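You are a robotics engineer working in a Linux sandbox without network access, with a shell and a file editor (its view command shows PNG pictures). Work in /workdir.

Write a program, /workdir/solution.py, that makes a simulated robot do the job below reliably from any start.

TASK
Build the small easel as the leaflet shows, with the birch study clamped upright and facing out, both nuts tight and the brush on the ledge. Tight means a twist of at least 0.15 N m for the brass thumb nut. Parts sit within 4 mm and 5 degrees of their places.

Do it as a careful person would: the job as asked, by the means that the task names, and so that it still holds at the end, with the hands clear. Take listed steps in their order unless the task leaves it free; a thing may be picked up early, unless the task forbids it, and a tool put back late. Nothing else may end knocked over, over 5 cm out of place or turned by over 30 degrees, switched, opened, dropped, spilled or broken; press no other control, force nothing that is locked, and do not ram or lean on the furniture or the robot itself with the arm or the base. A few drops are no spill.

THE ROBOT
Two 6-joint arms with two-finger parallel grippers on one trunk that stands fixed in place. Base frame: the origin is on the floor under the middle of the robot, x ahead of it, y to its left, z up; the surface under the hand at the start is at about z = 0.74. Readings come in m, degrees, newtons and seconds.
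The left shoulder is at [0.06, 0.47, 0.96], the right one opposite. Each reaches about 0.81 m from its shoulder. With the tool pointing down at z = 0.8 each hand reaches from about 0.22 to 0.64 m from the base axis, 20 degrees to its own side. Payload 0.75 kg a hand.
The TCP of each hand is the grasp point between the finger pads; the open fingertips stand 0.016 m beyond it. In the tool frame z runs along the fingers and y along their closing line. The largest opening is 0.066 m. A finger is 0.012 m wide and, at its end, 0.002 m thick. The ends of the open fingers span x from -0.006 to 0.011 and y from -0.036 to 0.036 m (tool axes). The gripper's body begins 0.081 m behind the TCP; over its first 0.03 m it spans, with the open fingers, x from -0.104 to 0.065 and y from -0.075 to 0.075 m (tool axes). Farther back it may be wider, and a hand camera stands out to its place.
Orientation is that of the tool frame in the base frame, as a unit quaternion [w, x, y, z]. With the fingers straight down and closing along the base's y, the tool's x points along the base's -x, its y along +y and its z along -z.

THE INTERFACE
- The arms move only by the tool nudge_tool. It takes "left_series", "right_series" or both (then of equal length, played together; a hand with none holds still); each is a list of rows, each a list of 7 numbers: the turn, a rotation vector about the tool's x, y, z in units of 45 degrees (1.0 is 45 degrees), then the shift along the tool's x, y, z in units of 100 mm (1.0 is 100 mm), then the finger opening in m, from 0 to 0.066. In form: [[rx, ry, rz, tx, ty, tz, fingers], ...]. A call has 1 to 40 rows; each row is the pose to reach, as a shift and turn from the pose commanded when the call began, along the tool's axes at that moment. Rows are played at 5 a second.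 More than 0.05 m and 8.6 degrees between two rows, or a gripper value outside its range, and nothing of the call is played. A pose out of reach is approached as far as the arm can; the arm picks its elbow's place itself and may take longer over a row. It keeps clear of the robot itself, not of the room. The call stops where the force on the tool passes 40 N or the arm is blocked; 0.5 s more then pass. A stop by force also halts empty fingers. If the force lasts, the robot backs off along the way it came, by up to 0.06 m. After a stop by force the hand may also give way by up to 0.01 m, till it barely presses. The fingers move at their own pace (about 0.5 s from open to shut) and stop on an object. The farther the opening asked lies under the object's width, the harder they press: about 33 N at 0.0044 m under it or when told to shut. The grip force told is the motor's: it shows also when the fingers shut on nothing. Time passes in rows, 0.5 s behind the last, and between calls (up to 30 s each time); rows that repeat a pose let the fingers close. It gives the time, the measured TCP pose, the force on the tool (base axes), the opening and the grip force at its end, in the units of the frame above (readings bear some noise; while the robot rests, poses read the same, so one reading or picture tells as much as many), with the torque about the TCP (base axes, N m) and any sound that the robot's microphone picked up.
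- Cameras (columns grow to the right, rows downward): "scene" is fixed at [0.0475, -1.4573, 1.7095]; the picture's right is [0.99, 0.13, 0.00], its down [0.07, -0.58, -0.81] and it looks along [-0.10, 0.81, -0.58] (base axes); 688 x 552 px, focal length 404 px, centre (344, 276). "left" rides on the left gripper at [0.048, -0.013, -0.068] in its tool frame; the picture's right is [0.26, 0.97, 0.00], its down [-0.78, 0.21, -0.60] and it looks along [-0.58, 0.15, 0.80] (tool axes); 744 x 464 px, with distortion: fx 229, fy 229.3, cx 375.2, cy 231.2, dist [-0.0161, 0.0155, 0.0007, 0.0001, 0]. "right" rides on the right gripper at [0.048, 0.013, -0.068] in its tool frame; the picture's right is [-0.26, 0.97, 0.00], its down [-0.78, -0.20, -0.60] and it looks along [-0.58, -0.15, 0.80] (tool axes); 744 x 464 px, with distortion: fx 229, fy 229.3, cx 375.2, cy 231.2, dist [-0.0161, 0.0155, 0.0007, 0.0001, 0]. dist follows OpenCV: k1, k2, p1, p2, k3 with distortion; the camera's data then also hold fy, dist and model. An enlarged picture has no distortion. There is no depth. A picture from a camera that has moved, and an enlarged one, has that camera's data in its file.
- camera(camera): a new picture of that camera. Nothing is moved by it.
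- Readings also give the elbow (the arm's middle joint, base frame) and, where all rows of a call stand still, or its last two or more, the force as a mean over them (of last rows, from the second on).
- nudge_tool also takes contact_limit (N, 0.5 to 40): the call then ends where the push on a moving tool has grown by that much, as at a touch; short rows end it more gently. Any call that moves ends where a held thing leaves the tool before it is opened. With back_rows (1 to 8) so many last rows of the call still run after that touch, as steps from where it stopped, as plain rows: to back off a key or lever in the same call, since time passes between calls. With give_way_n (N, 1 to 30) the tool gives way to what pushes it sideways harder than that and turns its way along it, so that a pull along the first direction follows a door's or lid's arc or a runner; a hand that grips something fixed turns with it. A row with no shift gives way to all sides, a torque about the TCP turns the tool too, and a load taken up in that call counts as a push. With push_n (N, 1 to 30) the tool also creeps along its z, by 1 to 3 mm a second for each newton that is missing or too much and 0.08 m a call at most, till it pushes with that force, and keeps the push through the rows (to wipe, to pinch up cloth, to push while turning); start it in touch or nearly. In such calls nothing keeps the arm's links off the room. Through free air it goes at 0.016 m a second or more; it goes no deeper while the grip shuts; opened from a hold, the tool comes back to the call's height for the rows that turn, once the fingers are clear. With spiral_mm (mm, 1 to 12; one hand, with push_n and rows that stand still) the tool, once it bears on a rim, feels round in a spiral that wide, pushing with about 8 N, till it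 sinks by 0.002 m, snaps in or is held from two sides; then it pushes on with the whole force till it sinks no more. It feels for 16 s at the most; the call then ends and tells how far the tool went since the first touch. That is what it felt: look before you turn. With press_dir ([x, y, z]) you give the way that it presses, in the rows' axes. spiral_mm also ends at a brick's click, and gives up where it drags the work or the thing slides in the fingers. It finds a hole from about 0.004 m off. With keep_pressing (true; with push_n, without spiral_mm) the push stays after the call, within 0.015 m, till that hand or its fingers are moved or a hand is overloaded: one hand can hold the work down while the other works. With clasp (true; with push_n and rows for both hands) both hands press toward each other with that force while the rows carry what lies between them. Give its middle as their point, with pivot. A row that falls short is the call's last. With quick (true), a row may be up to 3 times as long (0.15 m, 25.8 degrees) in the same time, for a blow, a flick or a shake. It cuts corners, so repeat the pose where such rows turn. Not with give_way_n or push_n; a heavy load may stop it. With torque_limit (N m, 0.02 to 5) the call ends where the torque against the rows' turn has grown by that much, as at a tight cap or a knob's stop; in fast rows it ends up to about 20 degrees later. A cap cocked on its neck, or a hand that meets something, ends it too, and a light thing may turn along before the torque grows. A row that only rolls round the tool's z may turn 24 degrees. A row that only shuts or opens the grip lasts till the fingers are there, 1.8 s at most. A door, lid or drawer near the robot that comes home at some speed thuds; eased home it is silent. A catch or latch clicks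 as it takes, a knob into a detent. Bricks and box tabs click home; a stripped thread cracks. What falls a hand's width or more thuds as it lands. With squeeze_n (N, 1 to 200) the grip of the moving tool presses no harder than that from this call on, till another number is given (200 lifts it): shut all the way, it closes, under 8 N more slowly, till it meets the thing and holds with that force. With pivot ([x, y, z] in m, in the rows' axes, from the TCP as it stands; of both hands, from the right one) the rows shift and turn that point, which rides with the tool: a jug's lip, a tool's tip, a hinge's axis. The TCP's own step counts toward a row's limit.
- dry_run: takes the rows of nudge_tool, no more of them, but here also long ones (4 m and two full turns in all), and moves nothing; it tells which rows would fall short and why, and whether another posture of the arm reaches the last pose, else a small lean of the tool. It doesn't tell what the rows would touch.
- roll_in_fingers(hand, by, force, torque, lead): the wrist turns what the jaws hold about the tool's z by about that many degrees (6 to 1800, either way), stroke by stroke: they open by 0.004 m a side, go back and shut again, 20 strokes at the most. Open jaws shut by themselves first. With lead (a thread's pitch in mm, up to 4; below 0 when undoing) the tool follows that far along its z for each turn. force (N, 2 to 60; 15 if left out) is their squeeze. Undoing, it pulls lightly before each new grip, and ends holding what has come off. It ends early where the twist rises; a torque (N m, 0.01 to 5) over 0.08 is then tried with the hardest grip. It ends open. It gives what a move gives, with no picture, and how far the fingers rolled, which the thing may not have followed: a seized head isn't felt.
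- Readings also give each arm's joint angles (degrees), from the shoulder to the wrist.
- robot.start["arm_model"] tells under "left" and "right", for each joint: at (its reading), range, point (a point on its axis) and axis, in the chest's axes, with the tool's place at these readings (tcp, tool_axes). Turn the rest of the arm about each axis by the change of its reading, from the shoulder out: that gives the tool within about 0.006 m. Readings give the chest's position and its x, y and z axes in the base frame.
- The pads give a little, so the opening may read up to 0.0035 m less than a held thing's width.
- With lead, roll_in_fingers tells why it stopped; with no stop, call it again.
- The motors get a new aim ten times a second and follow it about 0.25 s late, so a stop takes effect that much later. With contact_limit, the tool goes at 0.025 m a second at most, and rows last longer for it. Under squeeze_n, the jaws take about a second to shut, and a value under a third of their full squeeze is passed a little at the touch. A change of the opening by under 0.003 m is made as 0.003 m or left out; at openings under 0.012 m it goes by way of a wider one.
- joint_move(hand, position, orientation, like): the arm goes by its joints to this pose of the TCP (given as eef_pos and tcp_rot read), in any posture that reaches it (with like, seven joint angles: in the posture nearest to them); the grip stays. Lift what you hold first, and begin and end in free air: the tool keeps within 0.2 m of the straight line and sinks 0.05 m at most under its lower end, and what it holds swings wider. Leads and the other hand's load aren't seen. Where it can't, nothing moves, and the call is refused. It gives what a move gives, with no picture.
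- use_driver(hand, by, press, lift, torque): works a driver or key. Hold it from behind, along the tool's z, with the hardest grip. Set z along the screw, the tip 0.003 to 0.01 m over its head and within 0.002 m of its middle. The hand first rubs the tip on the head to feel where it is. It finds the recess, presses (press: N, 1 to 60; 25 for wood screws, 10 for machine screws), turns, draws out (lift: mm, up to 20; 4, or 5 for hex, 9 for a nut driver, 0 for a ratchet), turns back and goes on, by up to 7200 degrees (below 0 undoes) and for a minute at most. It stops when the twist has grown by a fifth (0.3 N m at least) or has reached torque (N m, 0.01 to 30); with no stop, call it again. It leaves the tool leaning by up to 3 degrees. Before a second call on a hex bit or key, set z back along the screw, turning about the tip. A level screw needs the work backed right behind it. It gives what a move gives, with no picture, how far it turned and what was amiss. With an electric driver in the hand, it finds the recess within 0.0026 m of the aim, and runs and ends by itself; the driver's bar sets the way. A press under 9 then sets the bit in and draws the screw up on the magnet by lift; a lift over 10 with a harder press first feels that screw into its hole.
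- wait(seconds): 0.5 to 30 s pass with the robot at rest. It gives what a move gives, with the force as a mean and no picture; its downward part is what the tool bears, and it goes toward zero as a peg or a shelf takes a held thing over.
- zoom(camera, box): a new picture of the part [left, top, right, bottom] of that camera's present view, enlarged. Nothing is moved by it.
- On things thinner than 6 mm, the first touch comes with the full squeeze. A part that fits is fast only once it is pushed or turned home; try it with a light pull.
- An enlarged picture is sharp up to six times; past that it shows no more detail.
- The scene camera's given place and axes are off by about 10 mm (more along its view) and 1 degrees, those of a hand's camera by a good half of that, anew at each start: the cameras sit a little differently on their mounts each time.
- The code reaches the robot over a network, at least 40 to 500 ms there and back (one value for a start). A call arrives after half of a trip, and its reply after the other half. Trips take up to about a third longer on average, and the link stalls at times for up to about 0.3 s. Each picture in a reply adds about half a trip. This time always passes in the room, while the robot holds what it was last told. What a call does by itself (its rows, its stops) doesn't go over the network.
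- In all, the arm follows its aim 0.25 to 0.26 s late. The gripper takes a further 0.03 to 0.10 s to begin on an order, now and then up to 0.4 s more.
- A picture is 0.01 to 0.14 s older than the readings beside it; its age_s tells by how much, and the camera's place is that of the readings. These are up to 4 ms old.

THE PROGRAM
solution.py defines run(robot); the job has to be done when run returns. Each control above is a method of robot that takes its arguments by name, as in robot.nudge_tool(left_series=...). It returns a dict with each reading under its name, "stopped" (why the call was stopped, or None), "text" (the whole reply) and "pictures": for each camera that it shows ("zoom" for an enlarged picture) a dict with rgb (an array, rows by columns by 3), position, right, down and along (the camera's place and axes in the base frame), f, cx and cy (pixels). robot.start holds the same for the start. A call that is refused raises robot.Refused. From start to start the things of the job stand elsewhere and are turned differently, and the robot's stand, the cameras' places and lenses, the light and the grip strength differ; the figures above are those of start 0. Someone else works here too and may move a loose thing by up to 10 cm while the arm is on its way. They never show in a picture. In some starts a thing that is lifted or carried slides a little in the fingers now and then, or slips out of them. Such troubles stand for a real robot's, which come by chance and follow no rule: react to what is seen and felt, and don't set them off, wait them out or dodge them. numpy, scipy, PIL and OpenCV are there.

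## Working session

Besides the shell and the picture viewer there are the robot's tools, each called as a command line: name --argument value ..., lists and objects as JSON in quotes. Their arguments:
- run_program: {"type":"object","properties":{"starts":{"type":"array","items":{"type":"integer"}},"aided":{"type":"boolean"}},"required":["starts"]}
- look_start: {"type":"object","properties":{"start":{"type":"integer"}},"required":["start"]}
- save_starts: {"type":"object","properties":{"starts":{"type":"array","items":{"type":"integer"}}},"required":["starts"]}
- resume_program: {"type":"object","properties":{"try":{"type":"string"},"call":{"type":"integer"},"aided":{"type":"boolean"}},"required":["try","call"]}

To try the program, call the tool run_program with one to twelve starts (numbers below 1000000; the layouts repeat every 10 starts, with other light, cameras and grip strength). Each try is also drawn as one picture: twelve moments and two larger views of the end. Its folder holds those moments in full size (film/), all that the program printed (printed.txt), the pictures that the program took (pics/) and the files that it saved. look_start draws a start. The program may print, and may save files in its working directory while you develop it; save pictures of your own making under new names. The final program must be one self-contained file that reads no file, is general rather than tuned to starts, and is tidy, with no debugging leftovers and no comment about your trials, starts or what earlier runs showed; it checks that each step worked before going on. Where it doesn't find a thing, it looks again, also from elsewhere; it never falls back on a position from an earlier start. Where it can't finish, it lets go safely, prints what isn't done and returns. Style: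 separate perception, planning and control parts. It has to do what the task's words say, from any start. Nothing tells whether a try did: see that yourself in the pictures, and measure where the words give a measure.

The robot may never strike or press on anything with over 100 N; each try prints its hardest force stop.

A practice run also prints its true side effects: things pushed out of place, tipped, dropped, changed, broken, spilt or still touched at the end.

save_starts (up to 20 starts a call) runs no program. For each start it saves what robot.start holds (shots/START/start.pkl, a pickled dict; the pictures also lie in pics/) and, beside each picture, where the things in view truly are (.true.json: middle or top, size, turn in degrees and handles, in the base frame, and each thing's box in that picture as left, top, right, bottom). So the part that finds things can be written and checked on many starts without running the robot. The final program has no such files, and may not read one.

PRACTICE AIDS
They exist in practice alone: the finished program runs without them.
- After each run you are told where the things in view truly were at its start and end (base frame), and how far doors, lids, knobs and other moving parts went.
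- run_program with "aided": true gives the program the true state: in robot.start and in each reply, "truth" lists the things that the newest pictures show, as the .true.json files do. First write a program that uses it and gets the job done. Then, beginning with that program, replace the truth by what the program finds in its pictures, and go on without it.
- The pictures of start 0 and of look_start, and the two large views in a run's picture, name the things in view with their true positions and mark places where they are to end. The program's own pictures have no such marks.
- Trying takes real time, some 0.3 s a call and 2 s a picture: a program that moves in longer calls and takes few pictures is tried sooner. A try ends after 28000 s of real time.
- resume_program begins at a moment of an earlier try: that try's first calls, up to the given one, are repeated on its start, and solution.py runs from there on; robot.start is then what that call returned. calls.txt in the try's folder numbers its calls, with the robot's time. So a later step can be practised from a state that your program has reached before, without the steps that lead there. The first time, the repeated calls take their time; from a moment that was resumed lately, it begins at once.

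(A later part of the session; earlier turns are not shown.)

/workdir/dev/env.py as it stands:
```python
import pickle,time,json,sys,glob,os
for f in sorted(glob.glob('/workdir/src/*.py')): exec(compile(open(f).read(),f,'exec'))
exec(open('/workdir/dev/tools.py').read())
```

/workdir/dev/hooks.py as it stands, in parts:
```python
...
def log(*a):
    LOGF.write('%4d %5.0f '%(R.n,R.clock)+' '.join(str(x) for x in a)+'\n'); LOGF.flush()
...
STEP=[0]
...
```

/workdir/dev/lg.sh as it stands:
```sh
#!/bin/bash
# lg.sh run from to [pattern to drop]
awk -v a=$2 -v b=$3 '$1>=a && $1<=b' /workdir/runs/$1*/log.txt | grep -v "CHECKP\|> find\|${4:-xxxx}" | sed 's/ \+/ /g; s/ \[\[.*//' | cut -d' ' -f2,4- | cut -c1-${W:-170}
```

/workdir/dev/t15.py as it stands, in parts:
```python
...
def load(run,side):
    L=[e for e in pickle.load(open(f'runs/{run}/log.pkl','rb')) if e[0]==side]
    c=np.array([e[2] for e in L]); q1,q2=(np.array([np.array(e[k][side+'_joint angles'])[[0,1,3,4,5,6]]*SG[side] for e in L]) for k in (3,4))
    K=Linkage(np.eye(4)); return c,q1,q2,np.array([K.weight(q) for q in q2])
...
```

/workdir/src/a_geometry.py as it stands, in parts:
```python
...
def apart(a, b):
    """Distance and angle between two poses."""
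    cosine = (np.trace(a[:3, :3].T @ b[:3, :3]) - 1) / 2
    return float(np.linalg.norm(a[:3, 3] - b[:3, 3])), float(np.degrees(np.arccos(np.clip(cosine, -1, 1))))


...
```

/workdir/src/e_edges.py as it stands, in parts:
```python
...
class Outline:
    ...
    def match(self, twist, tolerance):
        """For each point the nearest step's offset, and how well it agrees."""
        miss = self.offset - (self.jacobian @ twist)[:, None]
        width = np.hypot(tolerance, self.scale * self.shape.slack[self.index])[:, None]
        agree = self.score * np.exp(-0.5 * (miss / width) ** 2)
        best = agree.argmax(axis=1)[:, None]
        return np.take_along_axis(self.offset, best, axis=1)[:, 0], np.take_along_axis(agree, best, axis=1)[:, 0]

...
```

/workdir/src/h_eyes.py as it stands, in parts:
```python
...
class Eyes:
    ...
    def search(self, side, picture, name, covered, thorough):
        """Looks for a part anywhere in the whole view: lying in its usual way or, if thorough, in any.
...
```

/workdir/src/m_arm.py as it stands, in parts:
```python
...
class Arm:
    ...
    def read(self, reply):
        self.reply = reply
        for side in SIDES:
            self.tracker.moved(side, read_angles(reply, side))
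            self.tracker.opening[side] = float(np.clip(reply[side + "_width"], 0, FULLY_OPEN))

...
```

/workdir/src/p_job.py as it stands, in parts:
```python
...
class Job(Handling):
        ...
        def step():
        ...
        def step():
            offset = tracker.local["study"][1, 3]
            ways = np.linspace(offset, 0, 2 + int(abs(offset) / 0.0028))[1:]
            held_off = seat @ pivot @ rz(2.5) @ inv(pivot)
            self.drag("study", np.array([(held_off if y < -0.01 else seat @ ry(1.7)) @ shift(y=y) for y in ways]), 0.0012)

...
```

```bash
cd /workdir && cat src/e_*.py | sed -n '95,222p'; cat > dev/t51.py <<'E'
exec(open('/workdir/dev/env.py').read())
np.set_printoptions(precision=1,suppress=True,linewidth=200)
import re
for d in sorted(glob.glob('/workdir/runs/03[12]_start*')):
    logs={}; step={}; cur=0
    for l in open(d+'/log.txt'):
        m=re.match(r'\s*(\d+)\s+\d+ STEP (\d+)',l)
        if m: cur=int(m[2])
        m=re.search(r'see (\d+) (.*)',l)
        if m: logs[int(m[1])]=m[2]; step[int(m[1])]=cur
    prev=None
    for f in sorted(glob.glob(d+'/v*.pkl')):
        n=int(f[-8:-4]); st=pickle.loads(pickle.load(open(f,'rb'))[4])
        if 'base' not in st['local']: continue
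        b=st['local']['base']
        if prev and step.get(prev[0],0) not in (0,12,15):
            far,t=apart(b,prev[1])
            if far>0.004 or t>2: print(os.path.basename(d),'step',step.get(prev[0]),prev[0],'%.0fmm %.1fdeg'%(far*1e3,t),logs.get(prev[0]))
        prev=n,b
E
python dev/t51.py | cut -c1-170
```

```text
        slope = (slope * picture.f / depth) @ place[:3, :3]
        self.jacobian = np.c_[slope, np.cross(local[index], slope)]
        self.scale = picture.f / depth[:, 0]

    def __len__(self):
        return len(self.index)

    def search(self, reach, keep=4):
        """Finds the best steps in colour within reach pixels across each point."""
        picture, offsets = self.picture, np.arange(-reach - 4, reach + 5)
        line = self.pixels[:, None] + offsets[None, :, None] * self.normal[:, None]
        colours = sum(picture.sample(line + s * self.tangent[:, None]) for s in (-1.5, 0, 1.5)) / 3
        change = colours[:, 2:] - colours[:, :-2]
        grey = change.mean(axis=2)
        size = np.sqrt(grey ** 2 + 1.5 * ((change - grey[..., None]) ** 2).sum(axis=2))
        before, here, after = size[:, 2:-4], size[:, 3:-3], size[:, 4:-2]
        inner = (colours[:, 1:-7] + colours[:, 2:-6]) / 2
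        outer = (colours[:, 6:-2] + colours[:, 7:-1]) / 2
        contrast = here / (colours[:, 4:-4].mean(axis=2) + 30)
        score = ramp(contrast, 0.02, 0.09) * (0.75 + 0.25 * ramp(contrast, 0.09, 0.3))
        score *= (here >= before) & (here > after) & picture.contains(line[:, 4:-4], 2)
        material = self.shape.material
        inside, outside = picture.looks_like(material, inner), picture.looks_like(material, outer)
        if material == "finger":
            score *= inside * ramp(outer.mean(axis=2) / (inner.mean(axis=2) + 3), 1.15, 1.6)
        elif material != "any":
            beyond = 0.1 if material == "board" else 0.55
            score *= inside * np.where(self.against_air[:, None], 1 - (1 - beyond) * outside, 0.4 + 0.6 * outside)
        if material not in ("finger", "any", "teal"):
            score *= 1 - 0.7 * picture.looks_like("robot", outer)
        fine = 0.5 * (before - after) / np.minimum(before - 2 * here + after, -1e-6)
        best = np.argsort(-score, axis=1)[:, :keep]
        self.offset = np.take_along_axis(offsets[4:-4] + np.clip(fine, -0.5, 0.5), best, axis=1)
        self.score = np.take_along_axis(score, best, axis=1)
        return self

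    def match(self, twist, tolerance):
        """For each point the nearest step's offset, and how well it agrees."""
        miss = self.offset - (self.jacobian @ twist)[:, None]
        width = np.hypot(tolerance, self.scale * self.shape.slack[self.index])[:, None]
        agree = self.score * np.exp(-0.5 * (miss / width) ** 2)
        best = agree.argmax(axis=1)[:, None]
        return np.take_along_axis(self.offset, best, axis=1)[:, 0], np.take_along_axis(agree, best, axis=1)[:, 0]

    def weights(self, agree):
        """Inverse variances; the points of one edge share its error."""
        count = np.bincount(self.edge, agree)[self.edge]
        shared = 0.25 ** 2 + (self.scale * self.shape.slack[self.index]) ** 2
        return agree / (0.5 ** 2 + count * shared)

    def guesses(self, root, reach, rng):
        """Twists that explain the steps well, drawn from the covariance root @ root.T."""
        basis, grid = self.jacobian @ root, np.arange(-reach, reach + 1)
        rows = np.arange(len(self))[:: max(1, len(self) // 160)]
        basis, miss = basis[rows], self.offset[rows, :, None] - grid
        width = max(1.5, reach / 8)
        trials = rng.normal(size=(2500, 6)) * 1.2
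        trials[0] = 0
        curvature = basis.T @ basis / len(rows)
        while True:
            table = (self.score[rows, :, None] * np.exp(-0.5 * (miss / width) ** 2)).max(axis=1)
            table[:, [0, -1]] = 0
            at = np.clip(np.rint(trials @ basis.T), -reach, reach).astype(int) + reach
            value = table[np.arange(len(rows)), at].mean(axis=1) - 0.004 * (trials ** 2).sum(axis=1)
            order = np.argsort(-value)[:300]
            moves, leaders = trials[order] @ basis.T, []
            free = np.ones(len(order), bool)
            while free.any() and len(leaders) < 12:
                first = np.flatnonzero(free)[0]
                leaders.append(trials[order[first]])
                free &= np.sqrt(((moves - moves[first]) ** 2).mean(axis=1)) > 1.5 * width
            if width <= 1.5:
                return [root @ leader for leader in leaders[:3]]
            step = np.linalg.cholesky(np.linalg.inv(np.eye(6) * 2 + curvature * 4 / width ** 2))
            noise = rng.normal(size=(len(leaders), 150, 6)) @ step.T
            noise[:, 0] = 0
            trials = (np.array(leaders)[:, None] + noise).reshape(-1, 6)
            width = max(1.5, width * 0.65)


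class Fit:
    """A shape's pose in a camera's axes, as the edges and a prior guess give it. quality is the share of the edges
    that were found, and support that share for the way of moving that they confirm least."""

    def __init__(self, picture, shape, prior, covariance, others, start, tolerances):
        self.place, self.quality, self.support, self.count, self.value = start, 0.0, 0.0, 0, -1.0
        stiffness = np.linalg.inv(covariance)
        for tolerance in tolerances:
            self.outline = outline = Outline(picture, shape, self.place, others)
            self.count = len(outline)
            if self.count < 6:
                return
            outline.search(int(3 + 2 * tolerance))
            back, twist = to_twist(inv(self.place) @ prior), np.zeros(6)
            for _ in range(4):
                offset, agree = outline.match(twist, tolerance)
                weighted = outline.jacobian.T * outline.weights(agree)
                self.information, pull = weighted @ outline.jacobian, weighted @ offset
                twist = np.linalg.solve(self.information + stiffness, pull + stiffness @ back)
            self.place = self.place @ from_twist(twist)
            self.pull = pull - self.information @ twist
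        self.agree = np.minimum(1.25 * outline.match(twist, 1.0)[1], 1)
        self.quality = float(np.average(self.agree, weights=np.bincount(outline.edge)[outline.edge] ** -0.4))
        self.value = self.quality - 0.003 * float((twist - back) @ stiffness @ (twist - back))
        weighted, floor = outline.jacobian.T * outline.weights(np.ones(self.count)), np.linalg.inv(shape.spread(1.5, 2))
        borne = (weighted * self.agree) @ outline.jacobian
        self.support = float(np.linalg.eigvals(np.linalg.solve(weighted @ outline.jacobian + floor, borne + floor)).real.min())


def fit_shape(picture, shape, prior, covariance, others=()):
    """The best Fit near the prior pose, or None where too little of the shape is in view."""
    outline = Outline(picture, shape, prior, others)
    if len(outline) < 8:
        return None
    covariance = covariance + spread(0.02, 0.005)
    root = np.linalg.cholesky(covariance)
    doubt = float(np.percentile(np.linalg.norm(outline.jacobian @ root, axis=1), 80))
    if doubt < 1.2:
        fits = [Fit(picture, shape, prior, covariance, others, prior, (1.8, 0.9))]
    else:
        reach = int(min(3 * doubt + 4, 70))
        twists = outline.search(reach, keep=6).guesses(root, reach, np.random.default_rng(0))
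        steps = (4.0, 2.5, 1.5, 0.9) if doubt > 5 else (2.5, 1.5, 0.9)
        fits = [Fit(picture, shape, prior, covariance, others, prior @ from_twist(t), steps) for t in twists]
    best = max(fits, key=lambda fit: fit.value * min(1.0, fit.count / (0.7 * len(outline))))
    return best if best.count >= 6 else None


031_start40 step 8 368 13mm 0.6deg left base 0.68/292 study 0.90/464
031_start40 step 8 371 20mm 1.9deg left base 0.59/290 study 0.72/353
031_start40 step 8 374 9mm 0.3deg left base 0.74/263 study 0.64/405
031_start40 step 8 377 9mm 0.2deg left base 0.78/273 study 0.64/367
031_start40 step 8 399 12mm 0.8deg left base 0.72/178 study 0.96/485
031_start40 step 8 402 21mm 1.2deg left base 0.63/169 study 0.65/466/s0.19
031_start40 step 8 408 5mm 1.1deg left base 0.66/147 study 0.58/454/s0.16
031_start40 step 8 412 7mm 1.3deg right base 0.93/128 study 0.73/129/s0.08
031_start40 step 8 414 14mm 1.0deg left base 0.61/89/s0.01 study 0.65/418/s0.18
031_start40 step 8 436 8mm 0.0deg left base 0.75/160 study 0.94/335
031_start40 step 8 439 14mm 0.5deg left base 0.67/169/s0.21 study 0.84/474
031_start40 step 8 442 21mm 0.9deg left base 0.68/153 study 0.60/481/s0.20
031_start40 step 8 467 13mm 0.9deg right base 0.59/228 study 0.57/157/s0.05
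031_start40 step 8 470 10mm 0.3deg right base 0.59/226 study 0.68/154/s0.06
031_start40 step 8 473 12mm 0.2deg right base 0.58/227 study 0.56/162/s0.04
031_start40 step 8 496 7mm 1.1deg left base 0.57/36 study 0.94/436
031_start40 step 8 513 16mm 0.8deg left base 0.76/113 BAD-study 0.76/427/s0.14
031_start41 step 11 493 12mm 0.6deg right BAD-base 0.55/303
031_start41 step 11 499 41mm 0.0deg right BAD-base 0.61/198/s0.11 study 1.00/71
031_start41 step 11 501 7mm 2.4deg left BAD-base 0.51/64/s0.08 study 0.95/376
031_start41 step 11 502 25mm 2.0deg right base 0.60/199/s0.21 study 1.00/74
031_start41 step 11 505 23mm 0.3deg right base 0.59/204 study 1.00/74
031_start41 step 11 508 36mm 0.7deg right base 0.59/200 study 1.00/75
031_start41 step 11 511 24mm 0.2deg right base 0.58/197 study 1.00/74
031_start41 step 11 514 26mm 0.2deg right base 0.58/199 study 1.00/74
031_start41 step 11 517 33mm 0.9deg right base 0.59/202 study 1.00/74
031_start41 step 14 907 32mm 2.5deg right base 0.56/306
031_start41 step 14 912 6mm 3.0deg left base 0.89/273 study 0.97/357
031_start41 step 14 913 24mm 1.1deg right base 0.55/194 study 0.99/71
031_start41 step 14 916 39mm 1.2deg right base 0.57/192 study 1.00/70
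031_start41 step 14 919 33mm 0.2deg right BAD-base 0.53/186 study 1.00/71
031_start41 step 14 922 19mm 0.2deg right base 0.56/184 study 1.00/70
031_start41 step 14 925 22mm 0.6deg right BAD-base 0.54/190 study 1.00/71
031_start41 step 14 928 33mm 0.5deg right base 0.58/189 study 1.00/70
031_start41 step 14 930 11mm 4.6deg left base 0.71/135 study 0.91/385
031_start41 step 14 931 4mm 2.3deg right base 0.61/211 study 1.00/69
031_start41 step 14 933 4mm 2.3deg left base 0.76/135 study 0.92/400
031_start41 step 14 943 20mm 3.6deg right base 0.61/215
031_start41 step 14 955 4mm 1.1deg right base 0.56/176
031_start41 step 14 1032 7mm 1.5deg right base 0.59/161
031_start41 step 14 1036 6mm 1.7deg left base 0.58/69/s0.01 study 0.95/394
031_start41 step 14 1105 6mm 0.2deg right base 0.61/158/s0.12
031_start41 step 14 1109 5mm 0.3deg left base 0.84/163 study 0.93/372
031_start42 step 8 339 4mm 0.1deg left base 0.85/144 study 0.98/357
031_start42 step 8 342 12mm 0.7deg left base 0.64/178/s0.05 study 0.72/381
031_start42 step 8 345 19mm 1.0deg left base 0.64/178/s0.05 study 0.59/479/s0.23
031_start42 step 10 1189 8mm 0.1deg right base 0.75/30 rail 0.83/255
031_start42 step 10 1199 3mm 2.2deg right base 0.58/48/s0.10 upright 2 0.65/41 rail 0.84/203
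031_start42 step 10 1200 6mm 2.2deg left base 0.82/87 upright 1 0.67/55 upright 2 0.88/33 rail 0.89/265
031_start42 step 11 1425 9mm 0.5deg right base 0.67/193
031_start42 step 11 1431 22mm 0.2deg right base 0.59/137 study 0.97/31
031_start42 step 11 1434 43mm 0.5deg right base 0.62/138 study 0.97/31
031_start42 step 11 1437 39mm 0.2deg right base 0.64/137 study 0.98/31
031_start42 step 11 1440 30mm 0.0deg right base 0.64/137 study 1.00/31
031_start42 step 11 1443 18mm 0.0deg right base 0.63/137 study 0.97/31
031_start42 step 11 1446 23mm 0.1deg right base 0.63/138 study 1.00/31
031_start42 step 11 1449 25mm 0.2deg right base 0.62/138 study 1.00/30
031_start42 step 11 1463 34mm 0.8deg right BAD-base 0.54/279
031_start42 step 11 1468 5mm 1.4deg left base 0.82/402 study 0.89/250
031_start42 step 11 1469 38mm 0.9deg right base 0.59/179 study 1.00/62
031_start42 step 11 1472 23mm 0.3deg right base 0.59/182 study 1.00/62
031_start42 step 14 1809 18mm 1.3deg right base 0.58/277
031_start42 step 14 1814 4mm 2.0deg left base 0.93/173 study 0.95/132
031_start42 step 14 1815 34mm 0.3deg right base 0.61/170 study 1.00/57
031_start42 step 14 1817 6mm 2.8deg left base 0.92/152 study 0.95/130
031_start42 step 14 1818 36mm 2.1deg right base 0.63/169 study 1.00/56
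031_start42 step 14 1821 33mm 0.8deg right base 0.65/168 study 0.99/56
031_start42 step 14 1824 23mm 0.2deg right base 0.63/172 study 1.00/56
031_start42 step 14 1827 19mm 0.1deg right base 0.60/171 study 1.00/57
031_start42 step 14 1830 23mm 0.2deg right base 0.60/169 study 1.00/57
031_start42 step 14 1833 32mm 0.3deg right base 0.59/171 study 1.00/58
031_start42 step 14 1836 32mm 0.2deg right base 0.61/170/s0.14 study 1.00/58
031_start42 step 14 1849 13mm 0.5deg right base 0.68/192
031_start42 step 14 1855 41mm 0.1deg right base 0.59/138 study 0.95/30
031_start43 step 8 352 7mm 0.2deg left base 0.73/203 study 0.98/395
031_start43 step 8 355 14mm 0.7deg left base 0.68/210 study 0.69/467
031_start43 step 8 358 16mm 1.2deg left base 0.68/190 study 0.65/333/s0.21
031_start44 step 8 323 4mm 0.0deg left base 0.63/261 study 0.93/481
031_start44 step 8 350 13mm 0.6deg left base 0.69/151 study 0.89/380
031_start44 step 8 353 16mm 0.9deg left base 0.65/147 BAD-study 0.55/527/s0.24
031_start44 step 8 356 13mm 0.2deg left base 0.57/129/s0.19 study 0.78/563
031_start44 step 8 359 18mm 0.2deg left base 0.65/105/s0.06 study 0.74/562
031_start44 step 8 362 15mm 0.4deg left base 0.70/92 study 0.69/531
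031_start44 step 8 365 16mm 0.4deg left base 0.72/90 BAD-study 0.68/418/s0.06
031_start44 step 8 386 6mm 0.2deg left base 0.71/113/s0.12 study 0.95/427
031_start44 step 8 389 14mm 0.3deg left base 0.67/118/s0.14 study 0.96/439
031_start44 step 8 392 20mm 1.3deg left base 0.58/82/s0.04 study 0.60/542/s0.18
031_start44 step 8 395 15mm 0.3deg left base 0.68/82 BAD-study 0.66/562/s0.13
031_start44 step 8 398 14mm 0.1deg left base 0.69/82 study 0.66/554/s0.16
031_start44 step 8 401 15mm 0.3deg left base 0.68/73 study 0.75/589
031_start44 step 8 404 16mm 1.0deg left base 0.66/65/s0.12 study 0.58/614/s0.21
031_start44 step 8 425 6mm 0.1deg left base 0.66/203 study 0.96/458
031_start44 step 8 428 12mm 0.2deg left base 0.58/214/s0.19 study 0.96/424
031_start44 step 8 447 7mm 0.3deg left base 0.79/115/s0.03 study 0.76/561
031_start44 step 8 450 8mm 0.4deg left base 0.83/123 study 0.95/584
031_start44 step 8 471 6mm 0.0deg left base 0.83/222 study 0.77/475
031_start44 step 8 474 6mm 0.1deg left base 0.71/222 study 0.96/451
031_start45 step 11 528 12mm 0.3deg right base 0.74/268
031_start45 step 11 535 42mm 0.1deg right base 0.70/244
031_start45 step 11 538 16mm 0.6deg right base 0.69/245
031_start45 step 11 541 25mm 0.1deg right base 0.69/246
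031_start45 step 11 544 24mm 0.0deg right base 0.71/247
031_start45 step 11 547 41mm 0.4deg right base 0.71/245
031_start45 step 14 866 8mm 0.1deg right base 0.58/315
031_start45 step 14 872 33mm 0.5deg right base 0.64/200 study 1.00/74
031_start45 step 14 875 36mm 1.3deg right base 0.66/197 study 1.00/73
031_start45 step 14 878 19mm 0.3deg right base 0.65/196 study 1.00/73
031_start45 step 14 881 22mm 0.4deg right base 0.62/195 study 1.00/73
031_start45 step 14 884 41mm 0.2deg right base 0.61/196 study 1.00/72
031_start47 step 8 326 7mm 0.2deg left base 0.69/189 study 0.90/466
031_start47 step 8 329 12mm 0.7deg left base 0.55/172 study 0.95/390
031_start47 step 8 332 21mm 1.0deg left base 0.69/132 study 0.68/332/s0.22
031_start47 step 8 354 20mm 2.3deg right base 0.80/212 study 0.81/141/s0.25
031_start47 step 8 356 6mm 1.2deg left base 0.94/107 study 0.64/546/s0.20
031_start47 step 11 473 14mm 0.3deg left base 0.58/214
031_start47 step 11 479 35mm 0.3deg left BAD-base 0.53/170
031_start47 step 11 482 44mm 1.0deg left BAD-base 0.51/176
031_start47 step 11 485 38mm 0.9deg left BAD-base 0.55/182
031_start47 step 11 488 38mm 0.5deg left base 0.58/182
031_start47 step 11 491 16mm 0.2deg left BAD-base 0.56/180
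031_start47 step 11 494 18mm 0.3deg left BAD-base 0.55/180
031_start47 step 11 508 12mm 0.5deg right base 0.81/387
031_start47 step 11 514 24mm 0.0deg right base 0.74/348
031_start47 step 11 517 38mm 0.4deg right base 0.74/350
031_start47 step 14 848 41mm 0.2deg right base 0.56/204 study 1.00/80
031_start47 step 14 851 35mm 1.3deg right base 0.60/198 study 1.00/81
031_start47 step 14 854 17mm 0.2deg right base 0.62/198 study 1.00/80
031_start47 step 14 857 27mm 0.5deg right base 0.61/198 study 1.00/80
031_start47 step 14 860 34mm 0.3deg right base 0.58/198 study 1.00/80
031_start47 step 14 863 36mm 0.1deg right base 0.61/198 study 1.00/81
031_start47 step 14 866 25mm 0.2deg right base 0.60/197 study 1.00/80
031_start47 step 14 880 8mm 0.1deg left base 0.67/210
031_start47 step 14 886 38mm 0.3deg left base 0.58/160 study 0.84/41
031_start47 step 14 888 4mm 1.7deg right base 0.88/277 study 0.88/330
031_start47 step 14 889 4mm 1.0deg left base 0.55/151 study 0.92/35
031_start47 step 14 892 7mm 1.9deg left base 0.68/138 study 0.92/28
031_start47 step 14 894 2mm 2.3deg right base 0.92/274 study 0.88/327
031_start47 step 14 895 2mm 2.4deg left base 0.65/132 study 0.92/30
031_start47 step 14 897 2mm 2.2deg right base 0.93/269 study 0.88/310
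031_start48 step 8 306 7mm 0.2deg left base 0.81/182 study 0.82/400
031_start48 step 8 309 7mm 0.3deg left base 0.79/179 study 0.89/405
031_start48 step 8 312 19mm 1.1deg left base 0.66/199 study 0.86/404
031_start48 step 8 315 18mm 0.9deg left base 0.65/197 study 0.66/312/s0.23
031_start48 step 8 338 16mm 1.5deg left base 0.68/205/s0.08 study 0.65/358/s0.16
031_start48 step 8 341 17mm 1.0deg left base 0.69/197/s0.23 study 0.63/344/s0.18
031_start48 step 8 344 16mm 0.6deg left base 0.74/192 study 0.66/297/s0.19
031_start48 step 8 347 17mm 0.7deg left base 0.72/199 study 0.96/347
031_start48 step 8 350 22mm 0.5deg left base 0.74/196 study 0.65/337/s0.19
031_start48 step 8 383 20mm 1.3deg right base 0.79/183
031_start48 step 8 396 20mm 2.4deg left base 0.76/239 study 0.63/497/s0.22
031_start48 step 8 428 7mm 0.1deg left base 0.79/151 study 0.95/306
031_start48 step 8 431 15mm 0.0deg left base 0.65/149 study 0.95/317
031_start48 step 8 434 21mm 1.1deg left base 0.72/141 study 0.88/371
031_start48 step 8 456 7mm 1.1deg left base 0.62/105/s0.05 study 0.94/610
031_start49 step 11 442 24mm 1.0deg right base 0.68/186
031_start49 step 11 447 5mm 2.2deg left base 0.65/28/s0.05 study 0.95/224
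031_start49 step 11 448 42mm 1.4deg right base 0.55/126 study 1.00/92
031_start49 step 11 451 38mm 0.5deg right base 0.59/132 study 1.00/93
031_start49 step 11 454 19mm 0.1deg right base 0.59/126 study 1.00/94
031_start49 step 11 457 25mm 0.2deg right base 0.61/126 study 1.00/93
031_start49 step 11 460 22mm 0.8deg right base 0.62/132 study 1.00/94
031_start49 step 11 463 32mm 0.4deg right base 0.57/133 study 1.00/94
031_start49 step 14 747 19mm 2.5deg right base 0.73/181
031_start49 step 14 752 4mm 2.2deg left base 0.89/262 study 0.97/278
031_start49 step 14 753 24mm 0.2deg right base 0.69/121 study 1.00/83
031_start49 step 14 756 30mm 1.4deg right base 0.69/118 study 1.00/83
031_start49 step 14 759 19mm 0.3deg right base 0.68/133 study 1.00/83
031_start49 step 14 762 31mm 0.2deg right base 0.68/122 study 1.00/84
031_start49 step 14 765 34mm 0.3deg right base 0.67/121 study 1.00/84
031_start49 step 14 768 43mm 0.5deg right base 0.68/124 study 0.99/84
031_start49 step 14 780 4mm 0.2deg right base 0.66/137 study 1.00/84
032_start53 step 17 1061 24mm 0.3deg right base 0.68/59 brush 0.85/82
032_start53 step 17 1073 15mm 0.1deg right base 0.61/51 ledge 0.71/267 brush 0.95/76
032_start53 step 17 1074 4mm 0.2deg left base 0.97/188 ledge 0.61/192 brush 0.59/51
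032_start53 step 17 1080 12mm 0.3deg right base 1.00/54 ledge 0.57/272 brush 0.78/76/s0.05
032_start53 step 17 1085 5mm 0.1deg left base 0.55/188 ledge 0.70/529/s0.15 brush 0.68/56/s0.13
032_start54 step 17 977 23mm 0.2deg right base 0.59/56/s0.12 brush 0.99/113
032_start54 step 17 979 16mm 0.1deg right base 0.68/51 brush 0.97/105
032_start54 step 17 983 18mm 0.0deg right base 0.71/70 brush 0.82/107
032_start54 step 17 990 4mm 1.6deg right base 0.83/52 BAD-ledge 0.37/238/s0.15 brush 0.89/91
032_start54 step 17 1031 30mm 0.2deg left base 0.90/336
032_start55 step 1 38 5mm 0.4deg left base 0.70/27 nut 1 0.80/133
032_start56 step 13 811 28mm 2.8deg right base 0.57/322
032_start56 step 13 820 6mm 2.7deg left base 0.90/216 study 0.98/290
032_start56 step 13 821 13mm 0.6deg right base 0.65/211 study 1.00/69
032_start56 step 13 824 15mm 0.7deg right base 0.62/213 study 1.00/68
032_start56 step 13 827 21mm 0.9deg right base 0.62/215 study 1.00/67
032_start56 step 13 829 5mm 2.3deg left base 0.87/190 study 0.99/188
032_start56 step 13 830 16mm 1.7deg right base 0.62/251 study 0.85/57
032_start56 step 13 833 25mm 1.2deg right base 0.63/234 study 0.97/41
032_start56 step 13 836 34mm 0.4deg right base 0.63/234 study 0.99/42
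032_start56 step 13 839 24mm 0.3deg right base 0.65/235 study 0.95/48
032_start56 step 13 842 36mm 0.4deg right base 0.58/250 study 0.97/56
032_start56 step 13 844 9mm 4.2deg left base 0.87/101 study 0.97/270
032_start56 step 13 845 35mm 2.8deg right base 0.60/211 study 1.00/67
032_start56 step 13 848 20mm 1.3deg right base 0.63/213 study 1.00/69
032_start56 step 13 863 28mm 0.3deg left base 0.79/238
032_start56 step 13 869 25mm 0.7deg left base 0.65/204 study 0.95/40
032_start56 step 13 872 14mm 0.9deg left base 0.69/207 study 0.95/39
032_start56 step 13 875 4mm 0.6deg left base 0.71/206 study 0.95/39
032_start57 step 16 838 11mm 0.2deg right base 0.69/62 study 0.90/342
032_start57 step 17 841 11mm 0.1deg left base 0.56/270/s0.24
032_start58 step 6 322 5mm 2.2deg left base 0.88/49 mast 0.93/118
```

```bash
cd /workdir && cat > dev/t52.py <<'E'
import re,glob,numpy as np,os
for d in sorted(glob.glob('/workdir/runs/03[12]_start*')):
    out=[];last=''
    for l in open(d+'/log.txt'):
        if ' > ' in l or 'STEP' in l: last=' '.join(l.split()[2:6])
        m=re.search(r'^\s*(\d+).*move (\w+) (\d+)mm\s+err \[([^\]]*)\]',l)
        if m:
            e=np.linalg.norm([float(x) for x in m[4].split()])
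            if e>5: out.append('%s:%.0f(%s/%s)'%(m[1],e,m[3],last.split()[1] if last.startswith('>') else 'S'))
    print(os.path.basename(d),len(out),' '.join(out[:9]))
E
python dev/t52.py | cut -c1-230
```

```text
031_start40 0 
031_start41 2 61:5(55/reach_for) 787:5(225/watch)
031_start42 7 44:6(42/lay) 45:7(6/lay) 266:6(29/reach_for) 276:7(87/watch) 953:5(9/find) 1130:5(13/line_up) 1428:6(244/watch)
031_start43 0 
031_start44 0 
031_start45 7 59:6(28/reach_for) 106:6(19/reach_for) 112:5(219/park) 130:6(270/watch) 224:6(218/hand_over) 236:7(9/reach_for) 237:7(7/reach_for)
031_start46 4 89:8(107/reach_for) 165:15(221/find) 195:7(3/line_up) 282:5(55/reach_for)
031_start47 0 
031_start48 0 
031_start49 0 
032_start50 0 
032_start51 1 209:6(404/park)
032_start52 4 33:7(495/watch) 228:5(317/park) 635:6(2/park) 765:5(344/watch)
032_start53 4 1066:12(26/line_up) 1067:12(12/line_up) 1071:12(12/watch) 1072:12(12/watch)
032_start54 15 984:22(158/find) 988:28(29/line_up) 989:28(28/line_up) 994:24(24/watch) 995:23(24/watch) 999:24(24/watch) 1000:24(24/watch) 1005:24(24/watch) 1006:23(24/watch)
032_start55 1 191:7(112/find)
032_start56 1 236:5(55/reach_for)
032_start57 1 28:6(265/watch)
032_start58 2 140:5(3/line_up) 759:6(298/park)
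032_start59 4 470:6(5/park) 705:6(4/reach_for) 706:6(6/reach_for) 710:7(5/reach_for)
```

```bash
cd /workdir && W=170 dev/lg.sh 031_start46 158 172 | head -30; W=170 dev/lg.sh 032_start57 834 848 | head -40
```

```text
158 grip left 0.0 -> 57.5 33.1
158 > let_go right
160 grip right 66.0 -> 66.0 0.1
161 move right 50mm contact err [ 0.4 -0.2 -0.1] 0.2deg F [-0.3 0.6 -2.1] w 66.0
162 see 162 left base 0.88/245 BAD-ledge 0.56/60/s0.00
162 > watch right [ 0.4 -0.1 0.9] [ledge]
163 move right 57mm err [-0.2 0.4 0.7] 0.2deg F [4.2 1.5 0.1] w 66.0
164 see 164 right base 0.84/119 ledge 0.75/811
164 PLAN ledge [left,pinch[-14.2 33.4 8.1] z[-0. -0.9 -0.4] y[ 1. -0. -0.],seat 1.7] [-29. 61. 62. -82. 58. 105.]
165 move left 221mm err [ 0.4 -0.5 -15.2] 1.5deg F [ 7.4 -4.1 -0.2] w 57.5
165 > watch right [ 0.6 -0. 1. ] [ledge,upright 1,upright 2]
166 move right 155mm err [ 0.3 -0.4 1.4] 0.3deg F [-0.7 0. -2.7] w 66.0
167 see 167 left upright 1 0.71/38/s0.16 upright 2 0.69/70 BAD-ledge 0.65/121/s0.09
168 see 168 right base 0.89/284 upright 1 0.61/126/s0.08 BAD-upright 2 0.47/156/s0.11 ledge 0.77/577
168 * ledge offs [ -2.1 -0.2 213. -0.1 0.3 200.5] turn [5.1 1.7 0.1] doubt 0.93 pinch [-14.3 33.8 9. ] z [ 0.2 -54.3 -18.3]
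168 > line_up 0.2060
169 move left 6mm err [ 0.6 0.2 -0.3] 0.4deg F [ 5.3 -3. -2.2] w 57.5
170 move left 1mm err [0.5 0. 0.4] 0.2deg F [ 9.6 -4.7 -1.2] w 57.5
171 see 171 left upright 1 0.77/65 upright 2 0.67/93 ledge 0.65/143
172 see 172 right base 0.94/262 upright 1 0.76/150 upright 2 0.65/275 ledge 0.75/753
172 * ledge offs [ -0.3 -0. 206.3 0.1 -0. 206.3] turn [-0. 0.2 -0.6] doubt 0.56 pinch [-14.3 34.1 8.9] z [ 0.1 -54.3 -18.3]
172 > lower 0.1930
834 move left 50mm contact err [ 0.8 -0.4 0.4] 0.4deg F [ 2.5 -1.9 -4.1] w 24.3
835 see 835 right base 0.71/174 study 0.94/459
836 see 836 left base 0.62/239 study 0.95/155
836 * drag study [-36.4 0.1 59.8] yaw 0.4 wrist 0.6 friction 2.1 study [-36.4 0.1 59.8] [0.1 1.7 0.4]
836 > visit study
836 > watch right [ 0.4 -0.1 0.9] [study]
837 move right 95mm err [-0.1 -0.4 -0.5] 0.5deg F [-0.6 -0.6 1.2] w 37.1
838 see 838 right base 0.69/62 study 0.90/342
838 = study [-11. -0.3 -1.1] [-0.4 2.8 -0.9]
838 = mast [-0.2 -0.9 1.1] [-0.3 1.8 -0.1]
838 = upright 1 [-0.4 -1. 0.1] [-0.6 1.6 0.1]
838 = upright 2 [-0.7 0.1 0.6] [ 0. -1.2 -0.2]
838 = clamp [ 4.5 0.9 -0.6] [0.1 4.7 0.2]
838 = nut 1 [-2.4 6.2 1.8] [-1.6 -1.2 1.7]
838 = nut 2 [-6.8 -0.7 2.1] [ 1. -1.7 0.7]
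838 = rail [7.1 0.2 0.8] [ 0.6 1.6 -0.3]
838 = ledge [ 0.7 -0.1 0.9] [ 0.1 -0.4 0. ]
838 STEP 17
838 PLAN brush None None
838 > visit brush
838 > watch right [ 0.3 -0.1 0.8] [brush]
839 move right 92mm err [ 0. 0.2 -0.1] 0.3deg F [ 0. -2.5 0.4] w 37.1
840 see 840 right BAD-base 0.49/144 brush 0.92/145
840 TROUBLE there is no way to handle the brush
841 see 841 left base 0.56/270/s0.24
841 PLAN brush [right,pinch[ 0. 0. -1.5] z[ 0. -0. -1.] y[-1. -0. 0.],seat 2.7] [ 70. 44. 99. -92. 62. 51.]
841 > reach_for right brush pinch[ 0. 0. -1.5] z[ 0. -0. -1.] y[-1. -0. 0.]
842 grip right 18.6 -> 18.2 0.0
843 move right 37mm err [-0.3 0.8 0.5] 0.1deg F [ 2. 4.4 -0.6] w 18.2
843 grip right 18.6 -> 18.2 0.0
844 see 844 right BAD-base 0.40/73 brush 0.98/100
845 move right 30mm err [-0.6 0.6 1.1] 0.3deg F [1.5 0.5 2.5] w 18.2
846 see 846 right BAD-base 0.35/58 brush 0.98/102
847 move right 21mm err [-0.8 -0.8 -0.7] 0.3deg F [-0.5 -0.8 1.8] w 18.2
848 grip right 0.0 -> 9.9 33.0
```

```bash
cd /workdir && W=150 dev/lg.sh 032_start54 254 396 "see\|move\|grip\| = \|watch\|park\|visit\|let_go\|reach_for" | sed 's/study \[[^]]*\] \[/turn [/2' | cut -c1-130; echo; W=150 dev/lg.sh 032_start55 254 396 "see\|move\|grip\| = \|watch\|park\|visit\|let_go\|reach_for" | grep "drag\|STEP" | sed 's/study \[[^]]*\] \[/turn [/2' | cut -c1-130
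```

```text
254 STEP 8
254 STEP 9
256 PLAN drag study 25 [right,pinch[ 0. -83.5 50. ] z[ 0. 1. -0.] y[-1. -0. -0.],25] [470.4 -18.6 809.8]
268 * drag study [-34.4 -66.8 58.8] yaw 1.2 wrist 1.8 friction 2.5 study [-34.4 -66.8 58.8] [-0.3 1.2 1.2]
271 * drag study [-34.9 -64.5 59.2] yaw 1.6 wrist 2.4 friction 2.5 study [-34.9 -64.5 59.2] [-0.3 0.6 1.6]
272 TROUBLE the study does not slide
278 PLAN drag study 24 [right,pinch[ 0. -83.5 50. ] z[ 0. 1. -0.] y[-1. -0. -0.],24] [470.3 -18.5 809.8]
290 * drag study [-35.9 -62. 59.7] yaw 2.0 wrist 0.8 friction 2.5 study [-35.9 -62. 59.7] [-0.2 1.4 1.9]
293 * drag study [-35.3 -56.8 59.2] yaw 1.1 wrist 1.0 friction 2.5 study [-35.3 -56.8 59.2] [-0.2 0.3 1.1]
296 * drag study [-35.8 -54.1 59.5] yaw 1.6 wrist 1.7 friction 2.5 study [-35.8 -54.1 59.5] [-0.1 0.4 1.6]
299 * drag study [-35.8 -52.3 59.6] yaw 1.7 wrist 1.9 friction 2.5 study [-35.8 -52.3 59.6] [-0.1 0.7 1.7]
300 TROUBLE the study does not slide
306 PLAN drag study 20 [right,pinch[ 0. -83.5 65. ] z[ 0. 1. -0.] y[-1. -0. -0.],20] [471.3 -17.9 809.8]
319 * drag study [-34.8 -52.5 58.6] yaw 1.3 wrist 2.0 friction 2.5 study [-34.8 -52.5 58.6] [-0.4 1. 1.3]
322 * drag study [-35.6 -48.2 59.2] yaw 1.7 wrist 2.7 friction 2.5 study [-35.6 -48.2 59.2] [-0.2 0.4 1.7]
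325 * drag study [-35.9 -45.8 59.7] yaw 1.8 wrist 2.9 friction 2.5 study [-35.9 -45.8 59.7] [-0.2 0.5 1.8]
328 * drag study [-36.1 -42. 59.7] yaw 1.7 wrist 3.0 friction 2.5 study [-36.1 -42. 59.7] [-0.2 0.4 1.7]
331 * drag study [-36.3 -40.7 59.9] yaw 1.7 wrist 3.1 friction 2.5 study [-36.3 -40.7 59.9] [-0.2 0.5 1.7]
332 TROUBLE the study does not slide
338 PLAN drag study 16 [right,pinch[ 0. -83.5 90. ] z[ 0. 1. -0.] y[1. 0. 0.],16] [472.6 -17.2 809.8]
350 * drag study [-35.9 -39.8 59.9] yaw 1.5 wrist 1.2 friction 2.5 study [-35.9 -39.8 59.9] [-0.1 1.2 1.5]
353 * drag study [-35.8 -36.9 59.9] yaw 1.4 wrist 1.8 friction 2.5 study [-35.8 -36.9 59.9] [-0.2 0.6 1.3]
356 * drag study [-35.7 -35.8 60.2] yaw 1.4 wrist 2.2 friction 2.5 study [-35.7 -35.8 60.2] [-0.4 0.4 1.4]
357 TROUBLE the study does not slide
363 PLAN drag study 14 [right,pinch[ 0. -83.5 35. ] z[ 0. 1. -0.] y[-1. -0. -0.],14] [473.5 -16.9 809.8]
376 * drag study [-35.8 -32.3 59.5] yaw 1.1 wrist 1.9 friction 2.5 study [-35.8 -32.3 59.5] [-0.4 1. 1.1]
379 * drag study [-39.4 -24.7 60.8] yaw 2.2 wrist 2.8 friction 2.5 study [-39.4 -24.7 60.8] [-0. 1.1 2.1]
382 * drag study [-37.1 -13.8 60.4] yaw 1.8 wrist 2.9 friction 2.0 study [-37.1 -13.8 60.4] [ 0.7 -0.6 1.8]
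385 * drag study [-38. -4.2 60. ] yaw 0.3 wrist 1.7 friction 1.4 study [-38. -4.2 60. ] [0.2 1.3 0.3]
388 * drag study [-37.6 0. 59.8] yaw 0.1 wrist 1.4 friction 1.3 study [-37.6 0. 59.8] [0.1 1.8 0.1]
393 * drag study [-37.8 0.2 60.1] yaw 0.4 wrist 1.4 friction 1.3 study [-37.8 0.2 60.1] [0.2 2.4 0.4]
395 STEP 10
395 PLAN clamp [right,pinch[0. 0. 9.] z[-0.4 0. -0.9] y[ 0. -1. -0.],lay 1.4] [ 57. 42. 84. -26. 40. 63.]

280 STEP 7
306 STEP 8
306 STEP 9
308 PLAN drag study 25 [right,pinch[ 0. -83.5 50. ] z[ 0. 1. -0.] y[-1. -0. -0.],25] [ 419.7 -124.8 809.6]
321 * drag study [-35.7 -62. 59.8] yaw 1.2 wrist 2.2 friction 2.2 study [-35.7 -62. 59.8] [-0.3 0. 1.2]
324 * drag study [-35.8 -56.2 59.5] yaw 1.3 wrist 2.7 friction 2.5 study [-35.8 -56.2 59.5] [-0.1 0.2 1.3]
327 * drag study [-35.9 -52.8 59.5] yaw 1.4 wrist 3.1 friction 2.5 study [-35.9 -52.8 59.5] [-0. 0.5 1.4]
330 * drag study [-36.1 -46.8 59.4] yaw 1.5 wrist 3.3 friction 2.5 study [-36.1 -46.8 59.4] [0. 0.1 1.5]
333 * drag study [-36.2 -39.7 59.6] yaw 1.4 wrist 3.3 friction 2.5 study [-36.2 -39.7 59.6] [-0. 0.3 1.4]
336 * drag study [-36.4 -34.5 59.8] yaw 1.4 wrist 3.4 friction 2.5 study [-36.4 -34.5 59.8] [-0.1 0.3 1.4]
339 * drag study [-36.5 -29. 59.8] yaw 1.3 wrist 3.3 friction 2.5 study [-36.5 -29. 59.8] [-0.1 0.3 1.3]
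342 * drag study [-36.6 -22.7 59.7] yaw 1.3 wrist 3.3 friction 2.5 study [-36.6 -22.7 59.7] [-0. 0.3 1.2]
345 * drag study [-36.7 -14.5 59.7] yaw 1.2 wrist 3.3 friction 2.5 study [-36.7 -14.5 59.7] [-0. 0.2 1.2]
348 * drag study [-38. -3.6 60.3] yaw 0.2 wrist 2.2 friction 1.7 study [-38. -3.6 60.3] [0.1 1.5 0.2]
351 * drag study [-37.6 0.8 60.2] yaw 0.1 wrist 2.0 friction 1.2 study [-37.6 0.8 60.2] [0. 1.7 0.1]
356 * drag study [-37.2 0.7 59.7] yaw -0.2 wrist 1.9 friction 1.2 study [-37.2 0.7 59.7] [ 0. 2.3 -0.2]
359 STEP 10
```

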